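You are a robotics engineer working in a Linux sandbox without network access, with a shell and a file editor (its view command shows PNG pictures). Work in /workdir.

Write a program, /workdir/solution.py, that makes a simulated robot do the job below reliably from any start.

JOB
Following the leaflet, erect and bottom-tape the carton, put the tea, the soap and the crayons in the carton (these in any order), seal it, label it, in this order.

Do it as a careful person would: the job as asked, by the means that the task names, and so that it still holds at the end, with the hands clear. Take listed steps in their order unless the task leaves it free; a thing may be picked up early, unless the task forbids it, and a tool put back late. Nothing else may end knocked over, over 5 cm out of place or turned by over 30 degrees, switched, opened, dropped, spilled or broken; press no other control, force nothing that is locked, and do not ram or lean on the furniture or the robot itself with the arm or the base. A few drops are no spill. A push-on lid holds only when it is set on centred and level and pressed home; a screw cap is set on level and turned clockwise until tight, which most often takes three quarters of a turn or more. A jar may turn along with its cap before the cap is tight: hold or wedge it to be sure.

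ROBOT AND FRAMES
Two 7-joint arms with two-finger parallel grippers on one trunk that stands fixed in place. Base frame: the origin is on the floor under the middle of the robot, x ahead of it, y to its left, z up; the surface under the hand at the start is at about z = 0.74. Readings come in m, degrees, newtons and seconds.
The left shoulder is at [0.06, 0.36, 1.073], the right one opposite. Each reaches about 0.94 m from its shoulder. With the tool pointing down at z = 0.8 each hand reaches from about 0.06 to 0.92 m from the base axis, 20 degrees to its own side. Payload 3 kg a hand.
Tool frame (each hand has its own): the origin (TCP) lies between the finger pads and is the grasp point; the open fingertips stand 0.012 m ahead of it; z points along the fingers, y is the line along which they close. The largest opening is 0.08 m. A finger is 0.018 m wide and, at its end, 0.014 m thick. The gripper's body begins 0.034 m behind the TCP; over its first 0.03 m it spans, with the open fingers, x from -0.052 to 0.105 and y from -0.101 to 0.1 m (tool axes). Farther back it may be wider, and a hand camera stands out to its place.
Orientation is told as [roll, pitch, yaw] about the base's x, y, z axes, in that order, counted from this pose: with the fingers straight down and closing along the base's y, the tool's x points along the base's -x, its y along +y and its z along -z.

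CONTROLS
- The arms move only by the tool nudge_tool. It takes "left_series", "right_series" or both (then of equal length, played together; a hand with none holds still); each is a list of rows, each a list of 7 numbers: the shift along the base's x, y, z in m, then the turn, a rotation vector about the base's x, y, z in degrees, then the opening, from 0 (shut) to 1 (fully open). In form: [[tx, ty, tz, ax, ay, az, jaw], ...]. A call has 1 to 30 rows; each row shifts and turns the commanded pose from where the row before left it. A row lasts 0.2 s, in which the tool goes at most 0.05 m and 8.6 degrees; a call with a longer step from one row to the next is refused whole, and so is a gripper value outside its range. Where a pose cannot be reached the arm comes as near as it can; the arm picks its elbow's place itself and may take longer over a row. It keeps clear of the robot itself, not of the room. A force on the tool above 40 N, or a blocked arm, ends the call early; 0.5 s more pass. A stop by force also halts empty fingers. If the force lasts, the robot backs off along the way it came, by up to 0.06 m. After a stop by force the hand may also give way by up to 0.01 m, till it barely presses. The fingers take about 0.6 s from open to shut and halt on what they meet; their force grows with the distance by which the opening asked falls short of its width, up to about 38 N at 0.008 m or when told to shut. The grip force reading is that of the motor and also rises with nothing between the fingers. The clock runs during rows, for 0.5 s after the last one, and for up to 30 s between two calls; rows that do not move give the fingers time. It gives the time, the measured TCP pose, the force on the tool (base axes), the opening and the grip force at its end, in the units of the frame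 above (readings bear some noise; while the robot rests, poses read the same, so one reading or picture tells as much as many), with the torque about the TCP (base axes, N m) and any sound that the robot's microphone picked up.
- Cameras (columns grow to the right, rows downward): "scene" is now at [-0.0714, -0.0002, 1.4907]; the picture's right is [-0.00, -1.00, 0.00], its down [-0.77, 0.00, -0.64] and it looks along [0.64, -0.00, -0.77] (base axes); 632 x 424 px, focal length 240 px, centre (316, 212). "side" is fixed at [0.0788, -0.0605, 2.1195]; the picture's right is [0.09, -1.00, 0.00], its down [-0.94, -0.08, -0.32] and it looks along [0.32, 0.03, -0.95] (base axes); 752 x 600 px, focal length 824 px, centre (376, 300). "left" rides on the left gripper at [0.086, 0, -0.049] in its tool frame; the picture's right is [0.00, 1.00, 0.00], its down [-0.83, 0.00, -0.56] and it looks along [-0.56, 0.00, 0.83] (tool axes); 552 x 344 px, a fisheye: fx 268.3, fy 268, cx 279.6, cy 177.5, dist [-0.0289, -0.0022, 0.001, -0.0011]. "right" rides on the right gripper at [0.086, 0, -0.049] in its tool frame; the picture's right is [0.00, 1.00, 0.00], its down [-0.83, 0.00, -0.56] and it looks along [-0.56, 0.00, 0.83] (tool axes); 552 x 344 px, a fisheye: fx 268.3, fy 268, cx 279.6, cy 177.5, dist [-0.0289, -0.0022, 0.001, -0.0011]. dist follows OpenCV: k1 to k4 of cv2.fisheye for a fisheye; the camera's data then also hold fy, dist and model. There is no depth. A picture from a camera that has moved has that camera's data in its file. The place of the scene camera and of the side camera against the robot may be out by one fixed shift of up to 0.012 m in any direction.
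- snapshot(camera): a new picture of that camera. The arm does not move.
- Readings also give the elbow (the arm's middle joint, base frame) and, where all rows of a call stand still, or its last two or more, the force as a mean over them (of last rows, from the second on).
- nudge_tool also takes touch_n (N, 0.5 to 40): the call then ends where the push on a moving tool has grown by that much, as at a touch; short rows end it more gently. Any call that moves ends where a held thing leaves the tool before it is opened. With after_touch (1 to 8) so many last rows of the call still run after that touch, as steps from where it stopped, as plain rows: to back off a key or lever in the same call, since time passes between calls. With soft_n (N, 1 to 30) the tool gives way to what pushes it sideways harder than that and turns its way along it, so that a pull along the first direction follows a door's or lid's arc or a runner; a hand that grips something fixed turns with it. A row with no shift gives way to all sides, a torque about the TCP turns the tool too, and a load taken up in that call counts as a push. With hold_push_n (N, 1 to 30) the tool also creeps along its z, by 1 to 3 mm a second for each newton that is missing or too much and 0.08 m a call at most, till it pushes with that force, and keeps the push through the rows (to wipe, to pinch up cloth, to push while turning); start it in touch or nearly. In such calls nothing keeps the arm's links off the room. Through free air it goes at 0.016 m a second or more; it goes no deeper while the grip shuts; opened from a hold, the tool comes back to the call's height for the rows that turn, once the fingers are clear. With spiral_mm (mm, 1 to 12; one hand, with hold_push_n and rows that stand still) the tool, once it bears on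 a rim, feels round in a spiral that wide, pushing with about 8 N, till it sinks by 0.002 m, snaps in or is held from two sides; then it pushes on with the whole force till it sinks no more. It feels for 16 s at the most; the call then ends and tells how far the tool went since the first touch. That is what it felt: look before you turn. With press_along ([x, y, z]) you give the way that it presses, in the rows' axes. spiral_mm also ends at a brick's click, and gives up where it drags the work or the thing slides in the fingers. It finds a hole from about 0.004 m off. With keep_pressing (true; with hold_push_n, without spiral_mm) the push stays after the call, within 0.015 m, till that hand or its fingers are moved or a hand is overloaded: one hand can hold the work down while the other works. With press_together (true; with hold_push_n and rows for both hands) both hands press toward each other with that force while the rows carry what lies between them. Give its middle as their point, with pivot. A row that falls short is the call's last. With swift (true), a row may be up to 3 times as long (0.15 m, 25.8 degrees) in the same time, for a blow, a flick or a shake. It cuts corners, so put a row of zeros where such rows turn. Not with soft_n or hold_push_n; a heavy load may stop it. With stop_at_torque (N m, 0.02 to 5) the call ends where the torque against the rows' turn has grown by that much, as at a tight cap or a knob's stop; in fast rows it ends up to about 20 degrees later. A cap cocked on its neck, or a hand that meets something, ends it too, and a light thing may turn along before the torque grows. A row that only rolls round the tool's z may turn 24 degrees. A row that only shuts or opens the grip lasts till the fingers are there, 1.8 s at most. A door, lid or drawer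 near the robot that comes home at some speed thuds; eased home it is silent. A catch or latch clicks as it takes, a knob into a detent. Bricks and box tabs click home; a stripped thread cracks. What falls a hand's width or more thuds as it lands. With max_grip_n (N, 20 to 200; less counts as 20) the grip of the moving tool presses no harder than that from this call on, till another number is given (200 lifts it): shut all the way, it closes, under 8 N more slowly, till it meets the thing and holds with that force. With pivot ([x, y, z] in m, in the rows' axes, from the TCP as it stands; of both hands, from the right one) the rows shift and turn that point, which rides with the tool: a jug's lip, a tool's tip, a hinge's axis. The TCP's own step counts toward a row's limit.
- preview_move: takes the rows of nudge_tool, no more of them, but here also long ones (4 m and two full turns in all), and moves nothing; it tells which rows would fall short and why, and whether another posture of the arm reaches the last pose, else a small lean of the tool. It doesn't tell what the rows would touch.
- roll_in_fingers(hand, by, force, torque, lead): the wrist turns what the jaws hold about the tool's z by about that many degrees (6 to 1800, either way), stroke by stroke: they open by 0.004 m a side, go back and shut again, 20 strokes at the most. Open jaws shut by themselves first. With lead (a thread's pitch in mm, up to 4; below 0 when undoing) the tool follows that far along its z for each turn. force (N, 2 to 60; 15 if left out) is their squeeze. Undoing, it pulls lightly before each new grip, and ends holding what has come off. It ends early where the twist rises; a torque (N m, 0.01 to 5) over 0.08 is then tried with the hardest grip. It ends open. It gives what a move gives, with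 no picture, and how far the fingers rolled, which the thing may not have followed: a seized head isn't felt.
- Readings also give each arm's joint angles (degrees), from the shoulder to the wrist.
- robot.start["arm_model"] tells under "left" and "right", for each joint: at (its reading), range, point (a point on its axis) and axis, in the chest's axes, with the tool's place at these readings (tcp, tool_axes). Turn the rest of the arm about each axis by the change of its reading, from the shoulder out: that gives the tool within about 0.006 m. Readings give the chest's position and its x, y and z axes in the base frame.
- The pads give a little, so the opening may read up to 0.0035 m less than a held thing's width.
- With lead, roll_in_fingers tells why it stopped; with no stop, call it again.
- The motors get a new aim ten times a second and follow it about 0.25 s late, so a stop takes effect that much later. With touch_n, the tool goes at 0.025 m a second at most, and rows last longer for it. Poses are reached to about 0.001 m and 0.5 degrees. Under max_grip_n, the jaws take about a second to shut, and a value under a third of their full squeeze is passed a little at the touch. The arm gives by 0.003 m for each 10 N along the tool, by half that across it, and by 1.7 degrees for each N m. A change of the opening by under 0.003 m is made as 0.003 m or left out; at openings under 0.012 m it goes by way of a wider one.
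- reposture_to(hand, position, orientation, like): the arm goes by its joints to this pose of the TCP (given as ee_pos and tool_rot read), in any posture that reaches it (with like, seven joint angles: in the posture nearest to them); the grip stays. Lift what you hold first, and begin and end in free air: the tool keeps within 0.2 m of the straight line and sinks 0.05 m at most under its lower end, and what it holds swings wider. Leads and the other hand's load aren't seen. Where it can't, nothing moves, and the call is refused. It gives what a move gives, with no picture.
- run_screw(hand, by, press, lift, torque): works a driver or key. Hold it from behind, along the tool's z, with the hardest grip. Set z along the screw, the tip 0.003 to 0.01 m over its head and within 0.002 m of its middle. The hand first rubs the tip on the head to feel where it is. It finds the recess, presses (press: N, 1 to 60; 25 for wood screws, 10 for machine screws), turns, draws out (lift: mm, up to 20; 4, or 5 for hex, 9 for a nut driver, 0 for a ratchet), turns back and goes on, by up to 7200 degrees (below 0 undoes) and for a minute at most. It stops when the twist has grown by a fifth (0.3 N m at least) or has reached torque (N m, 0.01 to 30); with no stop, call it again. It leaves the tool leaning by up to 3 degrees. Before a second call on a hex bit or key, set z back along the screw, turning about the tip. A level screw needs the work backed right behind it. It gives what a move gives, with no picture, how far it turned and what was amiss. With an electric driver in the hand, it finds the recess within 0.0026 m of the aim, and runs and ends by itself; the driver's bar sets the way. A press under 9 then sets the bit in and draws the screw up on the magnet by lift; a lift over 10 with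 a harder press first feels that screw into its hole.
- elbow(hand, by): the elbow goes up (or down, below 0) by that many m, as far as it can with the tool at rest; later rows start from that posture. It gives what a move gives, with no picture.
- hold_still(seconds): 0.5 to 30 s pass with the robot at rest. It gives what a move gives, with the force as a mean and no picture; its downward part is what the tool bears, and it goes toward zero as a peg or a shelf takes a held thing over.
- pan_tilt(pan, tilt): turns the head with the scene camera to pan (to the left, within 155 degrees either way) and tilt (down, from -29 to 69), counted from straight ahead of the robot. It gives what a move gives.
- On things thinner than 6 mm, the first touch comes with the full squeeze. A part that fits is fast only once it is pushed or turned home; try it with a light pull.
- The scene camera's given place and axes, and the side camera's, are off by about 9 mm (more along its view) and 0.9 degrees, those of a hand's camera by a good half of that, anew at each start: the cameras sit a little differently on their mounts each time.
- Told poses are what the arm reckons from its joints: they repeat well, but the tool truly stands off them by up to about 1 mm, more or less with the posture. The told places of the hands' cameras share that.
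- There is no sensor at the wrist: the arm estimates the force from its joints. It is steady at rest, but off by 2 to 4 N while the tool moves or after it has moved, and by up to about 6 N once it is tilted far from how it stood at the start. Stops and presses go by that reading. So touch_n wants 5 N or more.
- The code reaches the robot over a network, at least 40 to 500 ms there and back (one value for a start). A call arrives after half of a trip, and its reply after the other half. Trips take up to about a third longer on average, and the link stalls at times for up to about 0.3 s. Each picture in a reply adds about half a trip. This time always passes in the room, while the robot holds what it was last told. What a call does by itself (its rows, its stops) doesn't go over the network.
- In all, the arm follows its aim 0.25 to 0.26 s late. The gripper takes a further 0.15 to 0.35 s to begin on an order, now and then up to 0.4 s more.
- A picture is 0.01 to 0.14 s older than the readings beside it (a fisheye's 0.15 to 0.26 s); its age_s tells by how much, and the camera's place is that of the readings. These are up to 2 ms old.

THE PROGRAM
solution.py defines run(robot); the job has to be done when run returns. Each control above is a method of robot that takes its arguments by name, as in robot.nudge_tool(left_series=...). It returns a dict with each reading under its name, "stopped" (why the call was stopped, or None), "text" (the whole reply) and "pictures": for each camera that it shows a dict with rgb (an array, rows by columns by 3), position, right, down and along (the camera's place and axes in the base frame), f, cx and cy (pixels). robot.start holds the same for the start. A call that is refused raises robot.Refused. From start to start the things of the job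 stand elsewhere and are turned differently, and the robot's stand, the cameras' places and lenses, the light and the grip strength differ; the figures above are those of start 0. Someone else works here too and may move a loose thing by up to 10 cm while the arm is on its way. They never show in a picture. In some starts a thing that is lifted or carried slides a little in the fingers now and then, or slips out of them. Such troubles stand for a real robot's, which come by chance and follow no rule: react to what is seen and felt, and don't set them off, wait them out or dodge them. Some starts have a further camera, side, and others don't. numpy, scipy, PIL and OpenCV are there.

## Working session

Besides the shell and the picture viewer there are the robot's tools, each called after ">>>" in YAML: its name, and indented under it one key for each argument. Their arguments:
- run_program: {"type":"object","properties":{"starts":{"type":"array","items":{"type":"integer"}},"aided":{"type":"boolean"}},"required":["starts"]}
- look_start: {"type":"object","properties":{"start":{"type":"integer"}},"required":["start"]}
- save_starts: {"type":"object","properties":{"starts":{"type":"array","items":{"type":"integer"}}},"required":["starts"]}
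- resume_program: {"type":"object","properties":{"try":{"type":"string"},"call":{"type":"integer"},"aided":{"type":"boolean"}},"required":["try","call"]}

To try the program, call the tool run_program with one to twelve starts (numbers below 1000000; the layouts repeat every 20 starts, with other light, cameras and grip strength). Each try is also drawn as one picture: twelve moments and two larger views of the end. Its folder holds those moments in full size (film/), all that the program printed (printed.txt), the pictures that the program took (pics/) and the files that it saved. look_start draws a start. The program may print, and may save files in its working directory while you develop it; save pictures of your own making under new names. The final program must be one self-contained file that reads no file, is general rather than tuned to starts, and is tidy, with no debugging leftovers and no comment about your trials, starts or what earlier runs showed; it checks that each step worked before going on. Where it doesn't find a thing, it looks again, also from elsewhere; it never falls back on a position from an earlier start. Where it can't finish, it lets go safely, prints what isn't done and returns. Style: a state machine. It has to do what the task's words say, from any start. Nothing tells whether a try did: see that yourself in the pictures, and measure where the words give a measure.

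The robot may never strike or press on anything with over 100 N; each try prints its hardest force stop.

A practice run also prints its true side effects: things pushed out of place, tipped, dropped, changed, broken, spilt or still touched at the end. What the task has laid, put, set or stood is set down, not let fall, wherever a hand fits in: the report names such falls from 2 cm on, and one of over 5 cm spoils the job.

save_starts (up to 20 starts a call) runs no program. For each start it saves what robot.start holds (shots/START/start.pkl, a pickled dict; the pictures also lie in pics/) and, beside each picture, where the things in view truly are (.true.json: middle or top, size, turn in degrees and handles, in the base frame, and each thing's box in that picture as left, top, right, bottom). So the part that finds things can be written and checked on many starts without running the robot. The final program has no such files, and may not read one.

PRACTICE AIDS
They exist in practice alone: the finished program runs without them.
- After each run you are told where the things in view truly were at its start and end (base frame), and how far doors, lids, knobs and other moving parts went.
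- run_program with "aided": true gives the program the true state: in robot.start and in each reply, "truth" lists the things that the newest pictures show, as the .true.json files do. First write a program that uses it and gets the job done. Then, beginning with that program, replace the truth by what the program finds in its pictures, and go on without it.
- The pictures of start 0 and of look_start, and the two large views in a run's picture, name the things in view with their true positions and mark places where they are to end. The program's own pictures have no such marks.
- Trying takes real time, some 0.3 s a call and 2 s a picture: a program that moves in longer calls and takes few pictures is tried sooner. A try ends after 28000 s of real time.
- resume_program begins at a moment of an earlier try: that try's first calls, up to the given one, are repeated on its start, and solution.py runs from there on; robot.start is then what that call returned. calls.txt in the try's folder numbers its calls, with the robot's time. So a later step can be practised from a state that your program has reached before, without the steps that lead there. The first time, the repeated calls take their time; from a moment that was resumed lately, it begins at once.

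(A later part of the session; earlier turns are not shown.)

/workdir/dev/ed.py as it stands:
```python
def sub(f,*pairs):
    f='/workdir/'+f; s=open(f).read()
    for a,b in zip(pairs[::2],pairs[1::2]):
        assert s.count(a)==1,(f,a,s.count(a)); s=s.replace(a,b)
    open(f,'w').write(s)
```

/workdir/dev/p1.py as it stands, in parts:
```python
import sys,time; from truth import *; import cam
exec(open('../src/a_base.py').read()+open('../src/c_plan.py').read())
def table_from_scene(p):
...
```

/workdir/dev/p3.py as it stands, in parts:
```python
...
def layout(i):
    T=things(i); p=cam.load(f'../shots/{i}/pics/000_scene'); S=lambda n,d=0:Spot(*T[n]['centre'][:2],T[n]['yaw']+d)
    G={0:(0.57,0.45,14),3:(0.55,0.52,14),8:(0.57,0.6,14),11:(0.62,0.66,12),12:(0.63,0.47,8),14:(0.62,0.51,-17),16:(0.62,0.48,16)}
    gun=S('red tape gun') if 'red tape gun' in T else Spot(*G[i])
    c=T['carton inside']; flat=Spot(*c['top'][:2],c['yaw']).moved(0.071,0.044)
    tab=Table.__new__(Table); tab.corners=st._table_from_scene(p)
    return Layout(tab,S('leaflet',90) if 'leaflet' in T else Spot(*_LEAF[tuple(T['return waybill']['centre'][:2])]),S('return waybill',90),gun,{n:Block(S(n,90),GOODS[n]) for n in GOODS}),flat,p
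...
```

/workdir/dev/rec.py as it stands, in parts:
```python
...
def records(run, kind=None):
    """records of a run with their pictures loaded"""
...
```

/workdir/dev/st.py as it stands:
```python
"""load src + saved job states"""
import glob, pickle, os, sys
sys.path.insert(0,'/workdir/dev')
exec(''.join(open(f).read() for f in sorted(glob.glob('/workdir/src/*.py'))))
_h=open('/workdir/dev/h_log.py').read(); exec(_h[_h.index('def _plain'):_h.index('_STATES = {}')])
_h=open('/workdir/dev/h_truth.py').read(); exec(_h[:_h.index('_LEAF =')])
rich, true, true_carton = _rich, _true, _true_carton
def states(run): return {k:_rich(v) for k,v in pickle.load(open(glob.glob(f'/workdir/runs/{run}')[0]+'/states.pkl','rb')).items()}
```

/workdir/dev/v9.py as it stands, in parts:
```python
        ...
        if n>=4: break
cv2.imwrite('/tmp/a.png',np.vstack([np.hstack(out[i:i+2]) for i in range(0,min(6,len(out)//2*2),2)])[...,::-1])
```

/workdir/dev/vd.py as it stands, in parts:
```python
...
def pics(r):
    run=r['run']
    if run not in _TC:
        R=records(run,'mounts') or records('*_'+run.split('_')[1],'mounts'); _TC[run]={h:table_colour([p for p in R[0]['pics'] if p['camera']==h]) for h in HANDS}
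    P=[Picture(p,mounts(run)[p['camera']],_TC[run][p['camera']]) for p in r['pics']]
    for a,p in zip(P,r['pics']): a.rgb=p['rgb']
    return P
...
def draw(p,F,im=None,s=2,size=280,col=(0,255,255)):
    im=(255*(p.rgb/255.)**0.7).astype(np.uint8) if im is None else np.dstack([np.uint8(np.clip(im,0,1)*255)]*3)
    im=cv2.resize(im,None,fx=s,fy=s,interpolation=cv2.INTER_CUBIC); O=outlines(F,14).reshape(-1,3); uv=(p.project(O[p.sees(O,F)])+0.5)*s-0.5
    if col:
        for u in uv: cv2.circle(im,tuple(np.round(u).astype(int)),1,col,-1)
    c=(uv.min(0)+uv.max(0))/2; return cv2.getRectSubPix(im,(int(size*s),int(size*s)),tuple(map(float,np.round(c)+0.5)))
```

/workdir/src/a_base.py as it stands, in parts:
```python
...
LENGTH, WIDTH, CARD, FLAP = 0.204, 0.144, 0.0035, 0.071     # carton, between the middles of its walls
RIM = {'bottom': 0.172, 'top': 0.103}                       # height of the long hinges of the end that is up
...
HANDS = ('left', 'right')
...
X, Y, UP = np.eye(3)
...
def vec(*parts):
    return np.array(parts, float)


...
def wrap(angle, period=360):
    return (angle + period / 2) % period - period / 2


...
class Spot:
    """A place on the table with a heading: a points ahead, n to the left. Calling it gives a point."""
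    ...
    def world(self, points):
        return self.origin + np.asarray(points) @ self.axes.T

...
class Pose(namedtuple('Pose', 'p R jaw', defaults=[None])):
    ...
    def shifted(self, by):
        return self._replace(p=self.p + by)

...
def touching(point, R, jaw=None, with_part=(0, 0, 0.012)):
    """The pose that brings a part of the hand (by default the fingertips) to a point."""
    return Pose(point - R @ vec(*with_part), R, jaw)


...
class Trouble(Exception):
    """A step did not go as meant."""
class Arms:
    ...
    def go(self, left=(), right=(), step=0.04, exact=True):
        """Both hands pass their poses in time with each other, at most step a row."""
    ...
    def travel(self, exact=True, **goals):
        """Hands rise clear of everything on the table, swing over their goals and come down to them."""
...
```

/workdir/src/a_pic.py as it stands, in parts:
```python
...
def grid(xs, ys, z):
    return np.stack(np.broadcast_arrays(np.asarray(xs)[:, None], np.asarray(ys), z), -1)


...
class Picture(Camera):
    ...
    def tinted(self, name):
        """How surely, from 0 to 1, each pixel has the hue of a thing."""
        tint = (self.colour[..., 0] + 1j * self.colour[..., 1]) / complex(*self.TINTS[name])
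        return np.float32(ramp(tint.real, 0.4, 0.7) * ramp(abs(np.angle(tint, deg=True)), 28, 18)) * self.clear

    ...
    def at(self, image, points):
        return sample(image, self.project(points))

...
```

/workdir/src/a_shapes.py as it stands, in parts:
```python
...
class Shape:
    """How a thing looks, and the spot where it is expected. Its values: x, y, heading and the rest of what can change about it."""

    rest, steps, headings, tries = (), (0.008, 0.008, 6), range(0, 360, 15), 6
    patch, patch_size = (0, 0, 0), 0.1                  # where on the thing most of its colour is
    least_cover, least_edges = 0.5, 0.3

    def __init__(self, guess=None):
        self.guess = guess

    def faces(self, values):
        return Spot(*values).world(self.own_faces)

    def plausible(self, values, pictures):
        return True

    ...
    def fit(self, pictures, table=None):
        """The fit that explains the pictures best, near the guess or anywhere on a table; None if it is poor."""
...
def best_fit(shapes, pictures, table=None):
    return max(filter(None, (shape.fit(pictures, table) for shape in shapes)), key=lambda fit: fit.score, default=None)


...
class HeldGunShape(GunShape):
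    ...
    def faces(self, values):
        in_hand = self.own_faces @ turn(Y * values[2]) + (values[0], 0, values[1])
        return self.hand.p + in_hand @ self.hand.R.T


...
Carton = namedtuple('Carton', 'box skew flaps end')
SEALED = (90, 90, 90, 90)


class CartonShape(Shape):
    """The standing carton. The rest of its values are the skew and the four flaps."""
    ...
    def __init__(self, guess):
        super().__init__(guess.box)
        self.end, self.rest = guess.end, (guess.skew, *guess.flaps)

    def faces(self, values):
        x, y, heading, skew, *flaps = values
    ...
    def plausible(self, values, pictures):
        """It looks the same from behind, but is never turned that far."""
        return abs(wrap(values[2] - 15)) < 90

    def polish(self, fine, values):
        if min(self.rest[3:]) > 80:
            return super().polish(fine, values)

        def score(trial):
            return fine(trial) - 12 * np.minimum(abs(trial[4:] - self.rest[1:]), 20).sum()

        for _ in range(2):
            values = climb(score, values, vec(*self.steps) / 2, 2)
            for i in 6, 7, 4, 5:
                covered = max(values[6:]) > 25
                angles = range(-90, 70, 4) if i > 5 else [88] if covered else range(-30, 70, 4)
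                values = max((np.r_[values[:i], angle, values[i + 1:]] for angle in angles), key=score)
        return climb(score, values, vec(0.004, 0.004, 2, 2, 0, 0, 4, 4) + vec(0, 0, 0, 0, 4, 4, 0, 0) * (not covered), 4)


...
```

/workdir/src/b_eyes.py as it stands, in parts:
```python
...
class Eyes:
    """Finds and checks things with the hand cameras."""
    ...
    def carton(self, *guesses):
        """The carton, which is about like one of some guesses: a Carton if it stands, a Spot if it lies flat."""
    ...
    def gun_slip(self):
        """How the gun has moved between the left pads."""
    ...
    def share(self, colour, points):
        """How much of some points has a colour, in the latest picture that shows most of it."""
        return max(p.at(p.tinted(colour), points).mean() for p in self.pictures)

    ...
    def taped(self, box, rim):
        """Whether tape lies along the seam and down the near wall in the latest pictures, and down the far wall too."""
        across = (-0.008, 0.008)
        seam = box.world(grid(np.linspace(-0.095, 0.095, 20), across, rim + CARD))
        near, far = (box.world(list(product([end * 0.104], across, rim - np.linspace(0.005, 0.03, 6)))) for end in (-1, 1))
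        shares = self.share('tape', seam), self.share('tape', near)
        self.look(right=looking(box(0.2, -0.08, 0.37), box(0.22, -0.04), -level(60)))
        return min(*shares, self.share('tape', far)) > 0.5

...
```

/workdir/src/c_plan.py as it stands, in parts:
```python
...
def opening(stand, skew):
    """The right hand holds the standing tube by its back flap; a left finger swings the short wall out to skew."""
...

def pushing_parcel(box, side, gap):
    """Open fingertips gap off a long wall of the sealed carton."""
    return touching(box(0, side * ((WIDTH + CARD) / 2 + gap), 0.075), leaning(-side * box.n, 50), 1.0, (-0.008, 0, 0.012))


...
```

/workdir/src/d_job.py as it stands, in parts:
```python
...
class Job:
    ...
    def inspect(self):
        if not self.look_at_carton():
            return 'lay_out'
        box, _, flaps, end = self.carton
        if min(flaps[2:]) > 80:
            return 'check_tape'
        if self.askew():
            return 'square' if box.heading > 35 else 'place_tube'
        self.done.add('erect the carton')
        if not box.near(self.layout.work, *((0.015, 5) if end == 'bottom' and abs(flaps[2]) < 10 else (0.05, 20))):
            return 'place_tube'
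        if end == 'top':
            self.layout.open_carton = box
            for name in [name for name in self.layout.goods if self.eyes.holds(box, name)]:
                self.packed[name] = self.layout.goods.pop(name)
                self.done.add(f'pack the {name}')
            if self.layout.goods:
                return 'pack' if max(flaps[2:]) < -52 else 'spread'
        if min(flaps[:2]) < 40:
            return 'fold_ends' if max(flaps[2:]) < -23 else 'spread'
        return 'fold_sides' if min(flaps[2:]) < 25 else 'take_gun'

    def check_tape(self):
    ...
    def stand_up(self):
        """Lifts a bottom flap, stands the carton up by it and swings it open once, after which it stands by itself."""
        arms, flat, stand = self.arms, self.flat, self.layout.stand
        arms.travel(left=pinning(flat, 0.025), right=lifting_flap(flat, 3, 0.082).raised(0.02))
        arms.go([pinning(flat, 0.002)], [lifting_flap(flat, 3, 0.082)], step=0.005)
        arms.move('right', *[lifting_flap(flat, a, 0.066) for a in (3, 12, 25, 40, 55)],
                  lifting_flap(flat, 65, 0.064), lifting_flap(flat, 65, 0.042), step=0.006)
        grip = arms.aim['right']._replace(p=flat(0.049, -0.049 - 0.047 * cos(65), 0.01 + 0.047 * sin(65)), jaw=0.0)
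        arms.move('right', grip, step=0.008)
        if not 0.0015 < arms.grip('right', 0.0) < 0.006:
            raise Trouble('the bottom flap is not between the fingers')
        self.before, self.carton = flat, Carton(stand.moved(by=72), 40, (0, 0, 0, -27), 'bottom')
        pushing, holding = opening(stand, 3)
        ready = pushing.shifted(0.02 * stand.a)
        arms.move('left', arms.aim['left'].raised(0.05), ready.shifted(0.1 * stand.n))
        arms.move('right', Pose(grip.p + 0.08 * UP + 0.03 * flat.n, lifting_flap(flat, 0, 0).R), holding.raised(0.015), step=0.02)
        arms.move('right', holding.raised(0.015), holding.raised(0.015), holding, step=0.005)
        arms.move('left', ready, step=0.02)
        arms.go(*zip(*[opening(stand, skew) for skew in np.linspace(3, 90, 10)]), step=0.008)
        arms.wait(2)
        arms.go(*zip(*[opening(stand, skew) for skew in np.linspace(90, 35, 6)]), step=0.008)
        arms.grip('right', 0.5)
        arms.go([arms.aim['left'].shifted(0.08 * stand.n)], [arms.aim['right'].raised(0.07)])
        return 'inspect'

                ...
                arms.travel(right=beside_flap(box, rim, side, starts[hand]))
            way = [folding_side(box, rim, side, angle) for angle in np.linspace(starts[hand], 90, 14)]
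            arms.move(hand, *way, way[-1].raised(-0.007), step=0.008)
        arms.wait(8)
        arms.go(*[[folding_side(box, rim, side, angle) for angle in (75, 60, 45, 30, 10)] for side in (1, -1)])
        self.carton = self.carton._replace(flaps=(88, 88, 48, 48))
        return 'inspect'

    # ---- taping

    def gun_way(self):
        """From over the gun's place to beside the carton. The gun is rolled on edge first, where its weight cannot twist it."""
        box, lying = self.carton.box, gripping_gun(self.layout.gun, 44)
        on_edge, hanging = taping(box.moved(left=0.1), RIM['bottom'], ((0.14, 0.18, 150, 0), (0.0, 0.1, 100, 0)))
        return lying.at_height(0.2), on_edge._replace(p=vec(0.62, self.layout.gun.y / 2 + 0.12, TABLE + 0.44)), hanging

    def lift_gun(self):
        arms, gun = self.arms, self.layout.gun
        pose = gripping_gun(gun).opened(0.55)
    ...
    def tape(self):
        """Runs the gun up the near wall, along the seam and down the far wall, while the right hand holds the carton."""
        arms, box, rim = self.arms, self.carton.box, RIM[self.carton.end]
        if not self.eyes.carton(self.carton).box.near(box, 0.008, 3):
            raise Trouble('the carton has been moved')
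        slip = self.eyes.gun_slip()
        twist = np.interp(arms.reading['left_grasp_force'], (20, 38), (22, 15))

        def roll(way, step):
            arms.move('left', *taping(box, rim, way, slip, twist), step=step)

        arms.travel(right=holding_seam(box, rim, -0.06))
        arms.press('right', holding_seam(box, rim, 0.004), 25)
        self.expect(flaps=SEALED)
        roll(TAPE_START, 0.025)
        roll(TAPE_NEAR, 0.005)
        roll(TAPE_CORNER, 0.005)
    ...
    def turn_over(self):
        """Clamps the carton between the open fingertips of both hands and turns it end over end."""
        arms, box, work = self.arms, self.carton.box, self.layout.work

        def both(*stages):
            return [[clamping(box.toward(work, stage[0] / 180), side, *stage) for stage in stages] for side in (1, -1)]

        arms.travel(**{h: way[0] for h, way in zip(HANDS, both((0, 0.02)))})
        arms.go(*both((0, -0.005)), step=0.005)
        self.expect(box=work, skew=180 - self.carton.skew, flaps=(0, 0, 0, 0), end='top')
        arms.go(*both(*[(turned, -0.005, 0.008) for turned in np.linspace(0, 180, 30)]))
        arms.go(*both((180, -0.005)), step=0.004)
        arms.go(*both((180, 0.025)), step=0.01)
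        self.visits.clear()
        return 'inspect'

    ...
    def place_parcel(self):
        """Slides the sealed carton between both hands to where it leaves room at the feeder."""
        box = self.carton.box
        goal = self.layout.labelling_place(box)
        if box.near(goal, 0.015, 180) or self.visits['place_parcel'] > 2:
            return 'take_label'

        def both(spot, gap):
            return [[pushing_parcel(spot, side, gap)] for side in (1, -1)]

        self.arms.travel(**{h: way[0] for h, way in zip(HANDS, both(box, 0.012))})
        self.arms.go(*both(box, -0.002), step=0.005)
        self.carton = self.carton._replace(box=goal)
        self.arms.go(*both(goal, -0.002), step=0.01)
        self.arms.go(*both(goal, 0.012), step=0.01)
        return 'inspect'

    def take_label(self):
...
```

View /workdir/runs/070_start44/film.png

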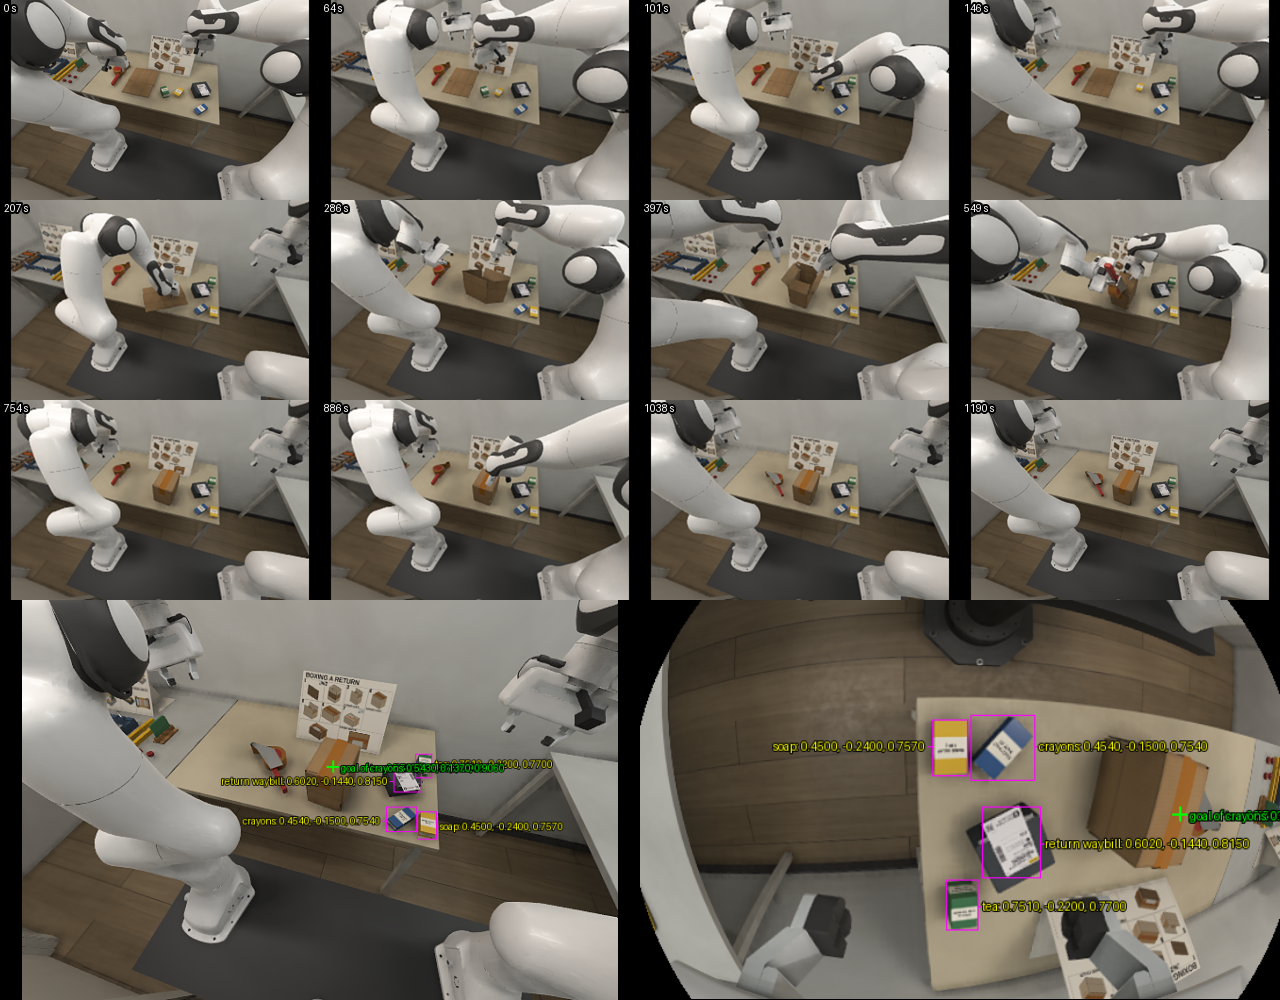

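```bash
cd /workdir/dev && python - <<'E'
from ed import sub
sub('src/a_shapes.py',
"""    least_cover, least_edges = 0.5, 0.3

""","""    least_cover, least_edges, rank = 0.5, 0.3, 0        # a shape of a higher rank is preferred wherever it fits

""",
"key=lambda fit: fit.score, default=None)","key=lambda fit: (fit.shape.rank, fit.score), default=None)",
"""        self.end, self.rest = guess.end, (guess.skew, *guess.flaps)
""","""        self.end, self.rest = guess.end, (guess.skew, *guess.flaps)
        self.rank = self.sealed = guess.flaps == SEALED
""",
'''        """It looks the same from behind, but is never turned that far."""
        return abs(wrap(values[2] - 15)) < 90
''','''        """It looks the same from behind, but is never turned that far. If it is sealed, there is tape on the seam."""
        seam = Spot(*values[:3]).world(SEAM + RIM[self.end] * UP)
        return abs(wrap(values[2] - 15)) < 90 and all(p.at(p.tinted('tape'), seam).mean() > 0.3 for p in pictures if self.sealed)
''',
"        if min(self.rest[3:]) > 80:\n","        if self.sealed:\n",
"SEALED = (90, 90, 90, 90)\n","SEALED = (90, 90, 90, 90)\nSEAM = grid(np.linspace(-0.095, 0.095, 20), (-0.008, 0.008), CARD)\n")
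sub('src/b_eyes.py',
'''        """How much of some points has a colour, in the latest picture that shows most of it."""
        return max(p.at(p.tinted(colour), points).mean() for p in self.pictures)''',
'''        """How many of some points have a colour in one of the latest pictures."""
        return np.max([p.at(p.tinted(colour), points) for p in self.pictures], 0).mean()''',
'''        across = (-0.008, 0.008)
        seam = box.world(grid(np.linspace(-0.095, 0.095, 20), across, rim + CARD))
        near, far = (box.world(list(product([end * 0.104], across, rim - np.linspace(0.005, 0.03, 6)))) for end in (-1, 1))
        shares = self.share('tape', seam), self.share('tape', near)
''','''        near, far = (box.world(list(product([end * 0.104], (-0.008, 0.008), rim - np.linspace(0.005, 0.03, 6)))) for end in (-1, 1))
        shares = self.share('tape', box.world(SEAM + rim * UP)), self.share('tape', near)
''')
sub('src/c_plan.py','''def pushing_parcel(box, side, gap):
    """Open fingertips gap off a long wall of the sealed carton."""
    return touching(box(0, side * ((WIDTH + CARD) / 2 + gap), 0.075), leaning''','''def pushing(box, rim, side, gap):
    """Open fingertips gap off a long wall of the carton."""
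    return touching(box(0, side * ((WIDTH + CARD) / 2 + gap), rim - 0.028), leaning''')
sub('src/d_job.py',
"        if min(flaps[2:]) > 80:\n","        if flaps == SEALED:\n",
'''        self.done.add('erect the carton')
        if not box.near''','''        self.done.add('erect the carton')
        if min(flaps) > 25:
            return 'take_gun' if box.near(self.layout.work, 0.01, 5) or self.visits['centre'] > 2 else 'centre'
        if not box.near''',
"        return 'fold_sides' if min(flaps[2:]) < 25 else 'take_gun'\n","        return 'fold_sides'\n",
"        pushing, holding = opening(stand, 3)\n        ready = pushing.shifted(0.02 * stand.a)","        swinging, holding = opening(stand, 3)\n        ready = swinging.shifted(0.02 * stand.a)",
'''    # ---- taping

''','''    def slide(self, goal):
        """Slides the carton between both hands."""
        box, rim = self.carton.box, RIM[self.carton.end]

        def both(spot, gap):
            return [[pushing(spot, rim, side, gap)] for side in (1, -1)]

        self.arms.travel(**{h: way[0] for h, way in zip(HANDS, both(box, 0.012))})
        self.arms.go(*both(box, -0.002), step=0.005)
        self.carton = self.carton._replace(box=goal)
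        self.arms.go(*both(goal, -0.002), step=0.01)
        self.arms.go(*both(goal, 0.012), step=0.01)
        return 'inspect'

    def centre(self):
        return self.slide(self.layout.work)

    # ---- taping

''',
'''            return 'take_label'

        def both(spot, gap):
            return [[pushing_parcel(spot, side, gap)] for side in (1, -1)]

        self.arms.travel(**{h: way[0] for h, way in zip(HANDS, both(box, 0.012))})
        self.arms.go(*both(box, -0.002), step=0.005)
        self.carton = self.carton._replace(box=goal)
        self.arms.go(*both(goal, -0.002), step=0.01)
        self.arms.go(*both(goal, 0.012), step=0.01)
        return 'inspect'
''','''            return 'take_label'
        return self.slide(goal)
''',
'''        slip = self.eyes.gun_slip()
''','''        slip = self.eyes.gun_slip()
        if (abs(slip) > (0.012, 0.007, 6)).any():
            raise Trouble('the gun has slipped in the fingers')
''')
E
cd .. && ./B && cat dev/F && bash dev/F 2>&1 | tail -5
```

```text
#!/bin/bash
cd /workdir/dev; (python3 fake.py "$@" 0 1 2 3 4 5 6 7 8 9 > /tmp/f1 2>&1 &  python3 fake.py "$@" 10 11 12 13 14 15 16 17 18 19 > /tmp/f2 2>&1; wait); cat /tmp/f1 /tmp/f2 | sed 's/ stand.*//; s/snapshots/pf/g; s/REFUSED/REF/g' | paste - - | cut -c1-420
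Still running in the background as job /tmp/bash_jobs.1000/039f51e743aa (pid 10305).
```

```bash
cd /workdir; kill -- -$(cat /tmp/bash_jobs.1000/039f51e743aa/pid); cat /tmp/f1 /tmp/f2 | cut -c1-200 | head; cat dev/fake.py
```

```text
"""kinematic dry run of the job with ideal perception"""
import sys; from p3 import *; import kin as K
st.LW=float(os.environ.get('LW',1))
class Fake:
    class Refused(Exception): pass
    def __init__(s,i):
        s.start=start(i); s.k={h:K.Kin(s.start,h) for h in HANDS}; s.q={h:s.k[h].q0.copy() for h in HANDS}
        s.c={h:s.k[h].fk(s.q[h])[:2] for h in HANDS}; s.w={h:0.08 for h in HANDS}; s.n=s.rows=s.pics=0; s.out=[]; s.start=s.reply()
    def reply(s):
        r=dict(s.start); r['text']='time'
        for h in HANDS:
            p,R=s.c[h]; r[h+'_ee_pos']=list(p); r[h+'_tool_rot']=list(Rotation.from_matrix(R@DOWN).as_euler('xyz',degrees=True)); r[h+'_joint angles']=list(s.q[h])
            r[h+'_wrist_force']=[0,0,30]; r[h+'_grasp_force']=25; r[h+'_width']=max(s.w[h],({'take_gun':0.022,'tape':0.022} if h=='left' else {'make_room':0.05,'pack':0.05}).get(getattr(getattr(s,'job',0),'state',0),0.003))
        return r
    def snapshot(s,camera): s.pics+=1; return s.start
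    def hold_still(s,seconds): return s.reply()
    def reposture_to(s,hand,position,orientation,like): 
        c=vec(*position),Rotation.from_euler('xyz',orientation,degrees=True).as_matrix()@DOWN; k=s.k[hand]
        q,e=k.ik(np.clip(like,k.lim[:,0],k.lim[:,1]),*c,n=80); o='left' if hand=='right' else 'right'; So=s.k[o].spheres(s.q[o],s.w[o])
        Q=np.linspace(s.q[hand],q,9); g=min(K.gap(k.spheres(a,s.w[hand]),So) for a in Q); P=np.array([k.fk(a)[0] for a in Q]); sink=min(P[0,2],P[-1,2])-P[:,2].min()
        wide=np.linalg.norm(P-np.linspace(P[0],P[-1],9),axis=1).max()
        g=K.gap(k.spheres(q,s.w[hand]),So)
        if e>0.002 or g<0.006: s.note(f' REFUSED{hand[0]}(e{e*1000:.0f} g{g*1000:.0f} s{sink*1000:.0f})'); raise s.Refused
        if 'gun' in s.job.state and s.w['left']==0 and hand=='left' and wide>0.06: s.note(f' wide{wide*1000:.0f}')
        s.q[hand]=q; s.c[hand]=c; s.rows+=12; return s.reply()
    def elbow(s,hand,by):
        k=s.k[hand]
        for _ in range(80):
            p,R,P,A=k.fk(s.q[hand]); n=np.linalg.svd(np.c_[np.cross(A,p-P),A].T)[2][-1]
            C=[k.ik(s.q[hand]+d*n,*s.c[hand])[0] for d in(5,-5)]; Z=[k.fk(c)[2][3,2] for c in C]
            if max(Z)<P[3,2]+3e-4: break
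            s.q[hand]=C[np.argmax(Z)]
        return s.reply()
    def note(s,m):
        f=sys._getframe(); J=s.job
        while f.f_code.co_qualname.startswith(('Fake','Arms')) or f.f_code.co_name=='roll': f=f.f_back
        if m: s.out.append(f'{J.state}/{f.f_code.co_name if f.f_code.co_name!=J.state else ""}+{f.f_lineno-f.f_code.co_firstlineno}{m}')
    def nudge_tool(s,**kw):
        s.n+=1; rows={h:kw[h+'_series'] for h in HANDS if h+'_series' in kw}; g=o=1; jump=0; lims=set(); err={h:0 for h in HANDS}; J=s.job
        for i in range(len(next(iter(rows.values())))):
            s.rows+=1
            for h in rows:
                r=np.array(rows[h][i]); assert np.linalg.norm(r[:3])<=0.05 and np.linalg.norm(r[3:6])<=8.6 and 0<=r[6]<=1
                s.c[h]=s.c[h][0]+r[:3],turn(r[3:6])@s.c[h][1]; s.w[h]=0.08*r[6]
                q=s.q[h].copy()
                s.q[h],e=s.k[h].ik(q,*s.c[h]); err[h]=max(err[h],e); jump=max(jump,abs(q-s.q[h]).max()); lims|={f'{h[0]}{j+1}' for j in range(7) if abs(s.q[h][j]-s.k[h].lim[j]).min()<0.5}
            S=[s.k[h].spheres(s.q[h],s.w[h]) for h in HANDS]; gun=J.state in('tape','return_gun','take_gun')
            if gun and s.w['left']==0: p,R=s.c['left']; S[0]=np.vstack([S[0]]+[[*(p+R@b[:3]),b[3]] for b in np.array([(-0.105,0,0,0.02),(-0.06,0,0,0.02),(0.05,-0.04,0,0.035),(0.095,-0.04,0,0.035),(0.072,0,0,0.035),(0.16,0.03,0,0.027)])])
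            g=min(g,K.gap(*S))
            if J.layout:
                B=J.layout.fixed_blocks()[:2 if 'label' in J.state else 3]+([] if gun else gun_blocks(J.layout.gun))+([] if J.state in('pack','make_room') else list(J.layout.goods.values()))
                G=[b.gap(np.vstack(S)) for b in B]
                if min(G)<o: o,which=min(G),f"{np.argmin(G)}s{B[np.argmin(G)].gap(np.vstack(S)[:,None]).argmin()}"
        m=''.join([f' gap{g*1000:.0f}' if g<0.003 else '',f' ob{which}:{o*1000:.0f}' if o<0.004 else '']+[f' {h[0]}err{e*1000:.0f}{np.round(s.q[h]).astype(int) if "-q" in sys.argv else ""}' for h,e in err.items() if e>0.003])
        s.note(m+''.join(' '+l for l in sorted(lims))+(f' jump{jump:.0f}' if jump>50 else '')+(''.join(str(np.round(s.q[h]).astype(int)) for h in rows)+'\n' if '-'+J.state in sys.argv else ''))
        return s.reply()
Shape.fit=lambda s,p,t=None:Fit(getattr(s,'size',0)==GOODS.get(s.name),s.guess,vec(*s.rest),s)
Eyes.develop=lambda s,v:None
Eyes.share=lambda s,c,p:{'card':0,'paper':f.job.visits['stick_label']}.get(c,c in IN if c in GOODS else 1)
_pack=Job.pack
def pack(s):
    n=next(iter(s.layout.goods)); r=_pack(s)
    if r=='inspect': IN.add(n)
    return r
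Job.pack=pack
_drag=Job.drag
def drag(s,n):
    _drag(s,n); g=s.layout.goods[n]; sh=s.layout.best_drag(n)[1]; g.spot=Spot(*(g.spot.origin+sh)[:2],g.spot.heading); f.out.append(f'DRAG{n}/{sh.round(2)}')
Job.drag=drag
st.print=lambda m:m.startswith('The c') or f.out.append('!!'+m+'/')
for i in [int(a) for a in sys.argv[1:] if a[0]!='-']:
    L,flat,_=layout(i); L.__class__=Layout; Eyes.survey=lambda s:([s.snapshots(p) for p in s.OVERVIEWS],(L,flat))[1]; IN=set()
    f=Fake(i); f.job=Job(f); f.job.run(); seen=Counter(); out=[]
    only=os.environ.get('ONLY','')
    for o in f.out:
        k=o.split('/')[0]; seen[k]+=1
        if (seen[k]<=int(os.environ.get('MAX',2)) or '\n' in o) and (not only or k in only): out.append(o)
    print(i,L.work,'stand',L.stand.origin[:2].round(2),f.n,f.rows,f.pics,'\n   ','; '.join(out))
```

```bash
cd /workdir/dev && python - <<'E'
from ed import sub
sub('src/d_job.py',"        self.visits.clear()\n","        self.visits = Counter(turn_over=self.visits['turn_over'])\n")
sub('dev/fake.py',"Eyes.develop=lambda s,v:None\n","Eyes.develop=lambda s,v:None\n_c=Eyes.carton; Eyes.carton=lambda s,*g:_c(s,g[0])\n")
E
cd .. && ./B && export OMP_NUM_THREADS=1 && timeout 500 bash dev/F 2>&1 | cut -c1-250
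```

```text
0 (0.490, -0.030) heading 0.0	    take_gun/lift_gun+12 l7; take_gun/lift_gun+12 l7
1 (0.390, -0.060) heading 0.0	    take_gun/+6 wide82; return_gun/+5 wide82; inspect/pf+3 REFl(e0 g-9 s0); inspect/pf+3 REFl(e0 g3 s0); take_gun/+6 wide82; return_gun/+5 wide82
2 (0.460, 0.240) heading -10.0	    inspect/pf+3 REFl(e0 g-2 s0); inspect/pf+3 REFl(e0 g-11 s0); tape/+29 ob0s44:-1; tape/+29 ob0s44:-5
3 (0.490, 0.120) heading -15.0	    inspect/pf+3 REFl(e0 g-7 s0)
4 (0.490, 0.210) heading -10.0	    return_gun/set_gun_down+3 l7; inspect/pf+3 REFl(e0 g-4 s0); return_gun/set_gun_down+3 l7
5 (0.510, 0.140) heading -10.0	    take_gun/lift_gun+12 l7; inspect/pf+3 REFl(e0 g2 s0); take_gun/lift_gun+12 l7
6 (0.440, 0.130) heading -20.0	    inspect/pf+3 REFl(e0 g2 s0); take_gun/lift_gun+12 l7; inspect/pf+3 REFl(e0 g-21 s0); pack/drag+2 r4; DRAGsoap/[0.05 0.03 0.  ]; take_gun/lift_gun+12 l7
7 (0.450, -0.060) heading 0.0	    inspect/pf+3 REFl(e0 g3 s0)
8 (0.470, 0.230) heading -10.0	    inspect/pf+3 REFl(e0 g6 s0); take_gun/lift_gun+12 l7; inspect/pf+3 REFl(e0 g-10 s0); take_gun/lift_gun+12 l7; stick_label/+6 r7
9 (0.440, -0.030) heading 5.0	    take_gun/lift_gun+12 l7; take_gun/+6 wide75; return_gun/+5 wide75; inspect/pf+3 REFl(e0 g-3 s0); return_gun/+5 wide75
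10 (0.540, 0.050) heading 5.0	    
11 (0.450, 0.250) heading -10.0	    inspect/pf+3 REFl(e0 g-8 s0); take_gun/lift_gun+12 l7; inspect/pf+3 REFl(e0 g-12 s0); DRAGcrayons/[-0.05 -0.03  0.  ]; take_gun/lift_gun+12 l7; tape/+29 ob0s44:2; tape/+29 ob0s44:-2
12 (0.530, 0.040) heading 5.0	    take_gun/lift_gun+12 l7; DRAGsoap/[-0.03  0.05  0.  ]; DRAGsoap/[0.   0.02 0.  ]; take_gun/lift_gun+12 l7
13 (0.510, 0.150) heading -10.0	    inspect/pf+3 REFl(e0 g2 s0)
14 (0.450, -0.050) heading -10.0	    take_gun/lift_gun+12 l7; take_gun/+6 wide61; return_gun/+5 wide61; return_gun/set_gun_down+3 l7; check_gun/pf+3 l7; inspect/pf+3 REFl(e0 g2 s0); check_gun/pf+3 l7
15 (0.410, -0.060) heading 0.0	    make_room/set_down+1 ob1s59:2; make_room/set_down+3 ob1s59:2; take_gun/lift_gun+12 l7; take_gun/+6 wide84; return_gun/+5 wide84; inspect/pf+3 REFl(e0 g-10 s0); return_gun/+5 wide84
16 (0.530, 0.040) heading 5.0	    take_gun/lift_gun+12 l7; take_gun/lift_gun+12 l7
17 (0.350, -0.060) heading 0.0	    take_gun/lift_gun+12 l7; take_gun/+6 wide116; return_gun/+5 wide116; inspect/pf+3 REFl(e0 g1 s0); inspect/pf+3 REFl(e0 g-17 s0); pack/take_good+2 r4; pack/set_down+3 ob1s56:3; tape/+29 ob0s44:2; return_gun/+5 wide11
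18 (0.440, -0.050) heading 0.0	    take_gun/+6 wide66; return_gun/+5 wide66; inspect/pf+3 REFl(e0 g-4 s0); take_gun/+6 wide66; tape/+29 ob0s44:1; tape/+29 ob0s44:-4; return_gun/+5 wide66
19 (0.410, 0.290) heading -10.0	    inspect/pf+3 REFl(e0 g-29 s0); fold_ends/+7 REFr(e3 g169 s0); fold_ends/+7 REFr(e3 g169 s0); inspect/pf+3 rerr15 r4; return_gun/set_gun_down+3 l7; return_gun/set_gun_down+3 l7
```

```bash
cd /workdir && ./B resume=70_40@246
```

```text
(no output)
```

>>> resume_program:
  try: "070_start40"
  call: 246
  aided: true

```text
start 40: the program ran to its end; ended at 1401 s after 366 calls; force stops 0; side effects: crayons was let fall 3 cm into its place; picture: runs/071_start40/film.png
truly, at the start (base frame, m): tea middle [0.581, -0.371, 0.77], turned 52.0 degrees; carton inside top [0.425, 0.201, 0.813], turned -102.0 degrees; soap middle [0.509, -0.199, 0.757], turned 20.0 degrees; crayons middle [0.409, -0.327, 0.754], turned -161.0 degrees; return waybill middle [0.69, -0.245, 0.815], turned -68.0 degrees; leaflet middle [0.843, 0.19, 0.873], turned -89.0 degrees; carton left top flap middle [0.556, 0.205, 0.748], turned to 0.0 degrees (shut 90.0, open 0.0); carton front top flap middle [0.553, 0.174, 0.742], turned to 0.0 degrees (shut 90.0, open 0.0); carton left wall middle [0.475, 0.221, 0.748], turned to 2.0 degrees (shut 90.0, open 0.0); carton back top flap middle [0.525, 0.037, 0.751], turned to 0.0 degrees (shut 90.0, open 0.0); red tape gun middle [0.545, 0.414, 0.769], turned 2.0 degrees; carton right top flap middle [0.515, 0.009, 0.744], turned to -0.0 degrees (shut 90.0, open 0.0); label feeder middle [0.714, -0.235, 0.777], turned -68.0 degrees; carton back wall middle [0.44, 0.055, 0.751], turned to 178.0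 degrees (shut 90.0, open 0.0); carton left bottom flap middle [0.394, 0.238, 0.748], turned to 0.0 degrees (shut 90.0, open 0.0); carton front bottom flap middle [0.384, 0.21, 0.742], turned to 0.0 degrees (shut 90.0, open 0.0)
truly, at the end (base frame, m): carton middle [0.482, 0.03, 0.792], turned 2.0 degrees; tea middle [0.436, -0.042, 0.777], turned 92.0 degrees; carton inside top [0.484, -0.041, 0.748], turned 2.0 degrees; soap middle [0.74, -0.39, 0.757], turned 0.0 degrees; crayons middle [0.531, -0.038, 0.761], turned 92.0 degrees; return waybill middle [0.484, -0.007, 0.845], turned 91.0 degrees; carton back top flap middle [0.492, -0.077, 0.843], turned to 90.2 degrees (shut 90.0, open 0.0); carton left top flap middle [0.421, -0.042, 0.839], turned to 89.9 degrees (shut 90.0, open 0.0); carton back wall middle [0.493, -0.113, 0.792], turned to 92.8 degrees (shut 90.0, open 0.0); carton right top flap middle [0.554, -0.041, 0.839], turned to 89.9 degrees (shut 90.0, open 0.0); red tape gun middle [0.55, 0.418, 0.769], turned 2.0 degrees; carton front top flap middle [0.483, -0.005, 0.843], turned to 90.2 degrees (shut 90.0, open 0.0)
truly, parts that move: carton left top flap turns from 90 (shut) to 0 (open) degrees: 0 at the start, -0.9 to 109.9 on the way, 89.9 at the end; carton front top flap turns from 90 (shut) to 0 (open) degrees: 0 at the start, -116.2 to 90.9 on the way, 90.2 at the end; carton left wall turns from 90 (shut) to 0 (open) degrees: 2 at the start, 2 to 135 on the way, 87.2 at the end; carton back top flap turns from 90 (shut) to 0 (open) degrees: 0 at the start, -116.7 to 90.3 on the way, 90.2 at the end; carton right top flap turns from 90 (shut) to 0 (open) degrees: -0 at the start, -0 to 107.1 on the way, 89.9 at the end; carton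 back wall turns from 90 (shut) to 0 (open) degrees: 178 at the start, 45 to 178 on the way, 92.8 at the end; carton left bottom flap turns from 90 (shut) to 0 (open) degrees: 0 at the start, 0 to 111.9 on the way, 89.7 at the end; carton front bottom flap turns from 90 (shut) to 0 (open) degrees: 0 at the start, -79.6 to 91 on the way, 90 at the end
pack: the tea has been moved
Not done: tape the top
```

```bash
cd /workdir; grep '^==\|see \|share\|!!' runs/071_start40/log.txt | grep -v '== inspect' | cut -c1-140; bash T 071
```

```text
   see carton  473 -46 2.2 87 90 90 90 90  err 0.6 0.5 0.3 -0.0 0.0 0.0 -0.3 -0.3 (0.92, 0.51, 46923, True) (0.88, 0.55, 47533, True)
== check_tape @253
   share taped tape 1.0
   share taped tape 0.59
   share taped tape 0.968
== turn_over @257
   see carton  482 -40 0.0 92 -2.0 2.0 4.5 2.0  err 0.1 1.7 0.0 -0.3 -1.3 1.7 3.4 0.8 (0.92, 0.43, 56438, True) (0.89, 0.41, 53846, False)
   share holds tea 0.0
   share holds soap 0.033
   share holds crayons 0.0
== spread @273
   see carton  482 -39 0.0 93 -1.5 2.5 -70 -68  err 0.6 1.2 0.0 0.2 -0.8 2.2 -1.8 0.0 (0.84, 0.54, 61762, True)
   share holds tea 0.0
   share holds crayons 0.0
== pack @286
   see good tea 581 -371 142 (0.075, 0.05, 0.06) err 0.3 0.3 0.3 (0.43, 0.57, 5183, True) (0.37, 0.5, 4290, True) (0.35, 0.38, 2979, True)
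   see inplace tea False   (0.48, 0.62, 7732, True)
!! pack: the tea has been moved
== recover @297
   see carton  482 -39 0.0 93 -2.0 2.5 -69 -68  err 0.6 1.2 0.0 -0.0 -1.3 2.2 -1.3 0.0 (0.84, 0.56, 62637, True)
   share holds tea 0.0
   share holds crayons 0.0
== pack @308
   see good tea 658 -360 139 (0.075, 0.05, 0.06) err 1.0 0.8 0.6 (0.49, 0.5, 4268, True) (0.46, 0.38, 3002, True) (0.37, 0.28, 1782, False) 
   see inplace tea True   (0.18, 0.51, 6666, True)
   see carton  482 -39 0.0 93 0.5 2.5 -69 -68  err 0.6 1.2 0.0 0.2 1.2 2.2 -1.3 0.5 (0.68, 0.51, 51503, True)
   share holds tea 0.191
   share holds crayons 0.0
== pack @339
   see good crayons 409 -327 109 (0.1, 0.048, 0.028) err 0.0 0.0 0.3 (0.61, 0.71, 5817, True) (0.54, 0.36, 2818, True) (0.52, 0.38, 2176, Tr
   see inplace crayons True   (0.48, 0.59, 14816, True)
   see carton  482 -39 0.0 93 0.5 3.0 -70 -68  err 0.6 1.2 0.0 0.2 1.2 2.7 -1.8 0.0 (0.53, 0.49, 42360, True)
   share holds crayons 0.127
== fold_ends @365
   see carton  482 -42 0.8 93 56 2.0 -69 -68  err 0.5 1.5 -0.1 -0.0 1.4 1.7 -1.4 0.4 (0.67, 0.53, 51087, True)
== fold_ends @379
   see carton  479 -40 0.8 94 57 55 -70 -68  err 0.1 1.1 -0.7 1.0 2.4 0.8 -2.0 0.3 (0.65, 0.54, 46535, True)
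== fold_sides @393
   see carton  482 -40 2.0 93 88 88 44 44  err 0.4 0.6 0.0 -0.0 -0.4 -0.4 1.4 1.6 (0.93, 0.56, 49067, True)
== take_gun @413
   see gun  547 416 2.1  err -1.0 0.8 0.1 (0.84, 0.68, 8718, True)
   share gun_in_place red 1.0
== tape @430
   see carton  481 -41 2.2 92 88 88 44 44  err 0.8 0.6 0.5 -0.3 -0.4 -0.4 0.9 1.1 (0.92, 0.55, 25526, True)
   see slip  0.6 0.5 0.8  err -1.5 -0.1 0.2 (0.85, 0.65, 6593, True)
== return_gun @463
== check_gun @470
   see gun  548 417 2.1  err -1.2 0.6 0.1 (0.82, 0.7, 8815, True)
   see carton  484 -40 2.0 93 90 90 90 90  err 1.3 1.1 0.3 0.1 0.0 0.0 -0.3 -0.3 (0.93, 0.56, 46666, True) (0.89, 0.59, 46602, True)
== check_tape @482
   share taped tape 1.0
   share taped tape 0.251
   share taped tape 0.642
== take_gun @486
   see gun  548 417 2.1  err -1.0 0.6 0.1 (0.82, 0.7, 8860, True)
   share gun_in_place red 1.0
== tape @503
   see carton  483 -41 2.2 93 90 90 90 90  err 1.0 0.6 0.5 -0.2 0.0 nan -0.3 -0.3 (0.92, 0.57, 24639, True)
   see slip  1.2 0.0 0.0  err -1.1 -1.0 -0.2 (0.86, 0.57, 5859, True)
== return_gun @540
== check_gun @547
   see gun  550 420 2.9  err -0.4 2.0 0.9 (0.82, 0.67, 8436, True)
   see carton  487 -40 2.1 92 90 90 90 90  err 0.2 0.7 0.4 -0.3 0.0 0.0 -0.3 -0.3 (0.93, 0.56, 46307, True) (0.93, 0.56, 46307, True)
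== check_tape @559
   share taped tape 1.0
   share taped tape 0.177
   share taped tape 0.632
== check_label @563
   share labelled paper 0.0
== place_parcel @563
== take_label @563
   see label  689 -245 22  err -1.1 0.1 0.1 (0.44, 0.52, 12688, True)
== stick_label @581
   see carton  488 -41 1.9 93 90 90 90 90  err 0.3 0.8 -0.1 0.3 0.1 nan -0.2 -0.2 (0.57, 0.58, 34699, True)
== check_tape @604
   share taped tape 0.715
   share taped tape 0.186
   share taped tape 0.601
== check_label @608
   share labelled paper 0.999
== finish @608
!! Not done: tape the top
071_start40 @430  0.6 0.5 0.8  err -1.5 -0.1 0.2 (0.85, 0.65, 6593, True) | -1,1,-3 w21.8  | -8,0,-2 w25.0 rSrr | -1,1,-3 w21.8  | p-1,1,-3  | p0,1,-1 r | p0,1,4  | p-1,0,8  | -2,0,6 w22.1 r | -2,1,9 w21.8 rrrrr | -2,1,7 w22.1 r | 3,1,-3 w27.8 rr | 3,-1,-3 w27.8 r | 2,0,-3 w27.8 SrS | 0,0,-3 w25.2 
071_start40 @503  1.2 0.0 0.0  err -1.1 -1.0 -0.2 (0.86, 0.57, 5859, True) | -1,1,-3 w21.8  | -10,0,1 w24.7 rr | -1,1,-2 w21.8  | p-1,1,-2  | p-1,0,-1  | p-2,0,4 r | p-2,0,8  | -2,1,6 w22.1 r | -2,1,9 w21.8 rrrrr | -2,0,8 w22.1 r | 2,0,-3 w27.8 rr | 4,0,-2 w27.8 rSr | 1,1,-3 w27.8 S | -1,0,-3 w25.2 
```

```bash
cd /workdir/dev && export OMP_NUM_THREADS=1 && cat > v10.py <<'E'
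"""v10 run call,call,.. [size] [scale]: crops of the pictures of some calls about the carton"""
from vd import *
import sys
run=sys.argv[1]; calls=[int(c) for c in sys.argv[2].split(',')]; size=int(sys.argv[3]) if len(sys.argv)>3 else 200; s=float(sys.argv[4]) if len(sys.argv)>4 else 2
out=[]; S=states(run)
for r in records(run,'look'):
    for k,p in enumerate(r['pics']):
        if p['call'] in calls:
            c=S[min([q for q in S if q>=p['call']] or [max(S)])][0]['carton']
            im=draw(pics(r)[k],CartonShape(c).faces(vec(*c.box,c.skew,*c.flaps)),s=s,size=size,col=None).copy(); cv2.putText(im,str(p['call']),(3,18),0,0.6,(255,0,0),2); out.append(im)
n=4; out+=[out[0]*0]*(-len(out)%n if len(out)>n else 0)
cv2.imwrite('/tmp/a.png',np.vstack([np.hstack(out[i:i+n]) for i in range(0,len(out),n)])[...,::-1])
E
python v10.py 071_start40 252,253,257,272,481,482,486,273,364,365,603,604 190
```

```text
(no output)
```

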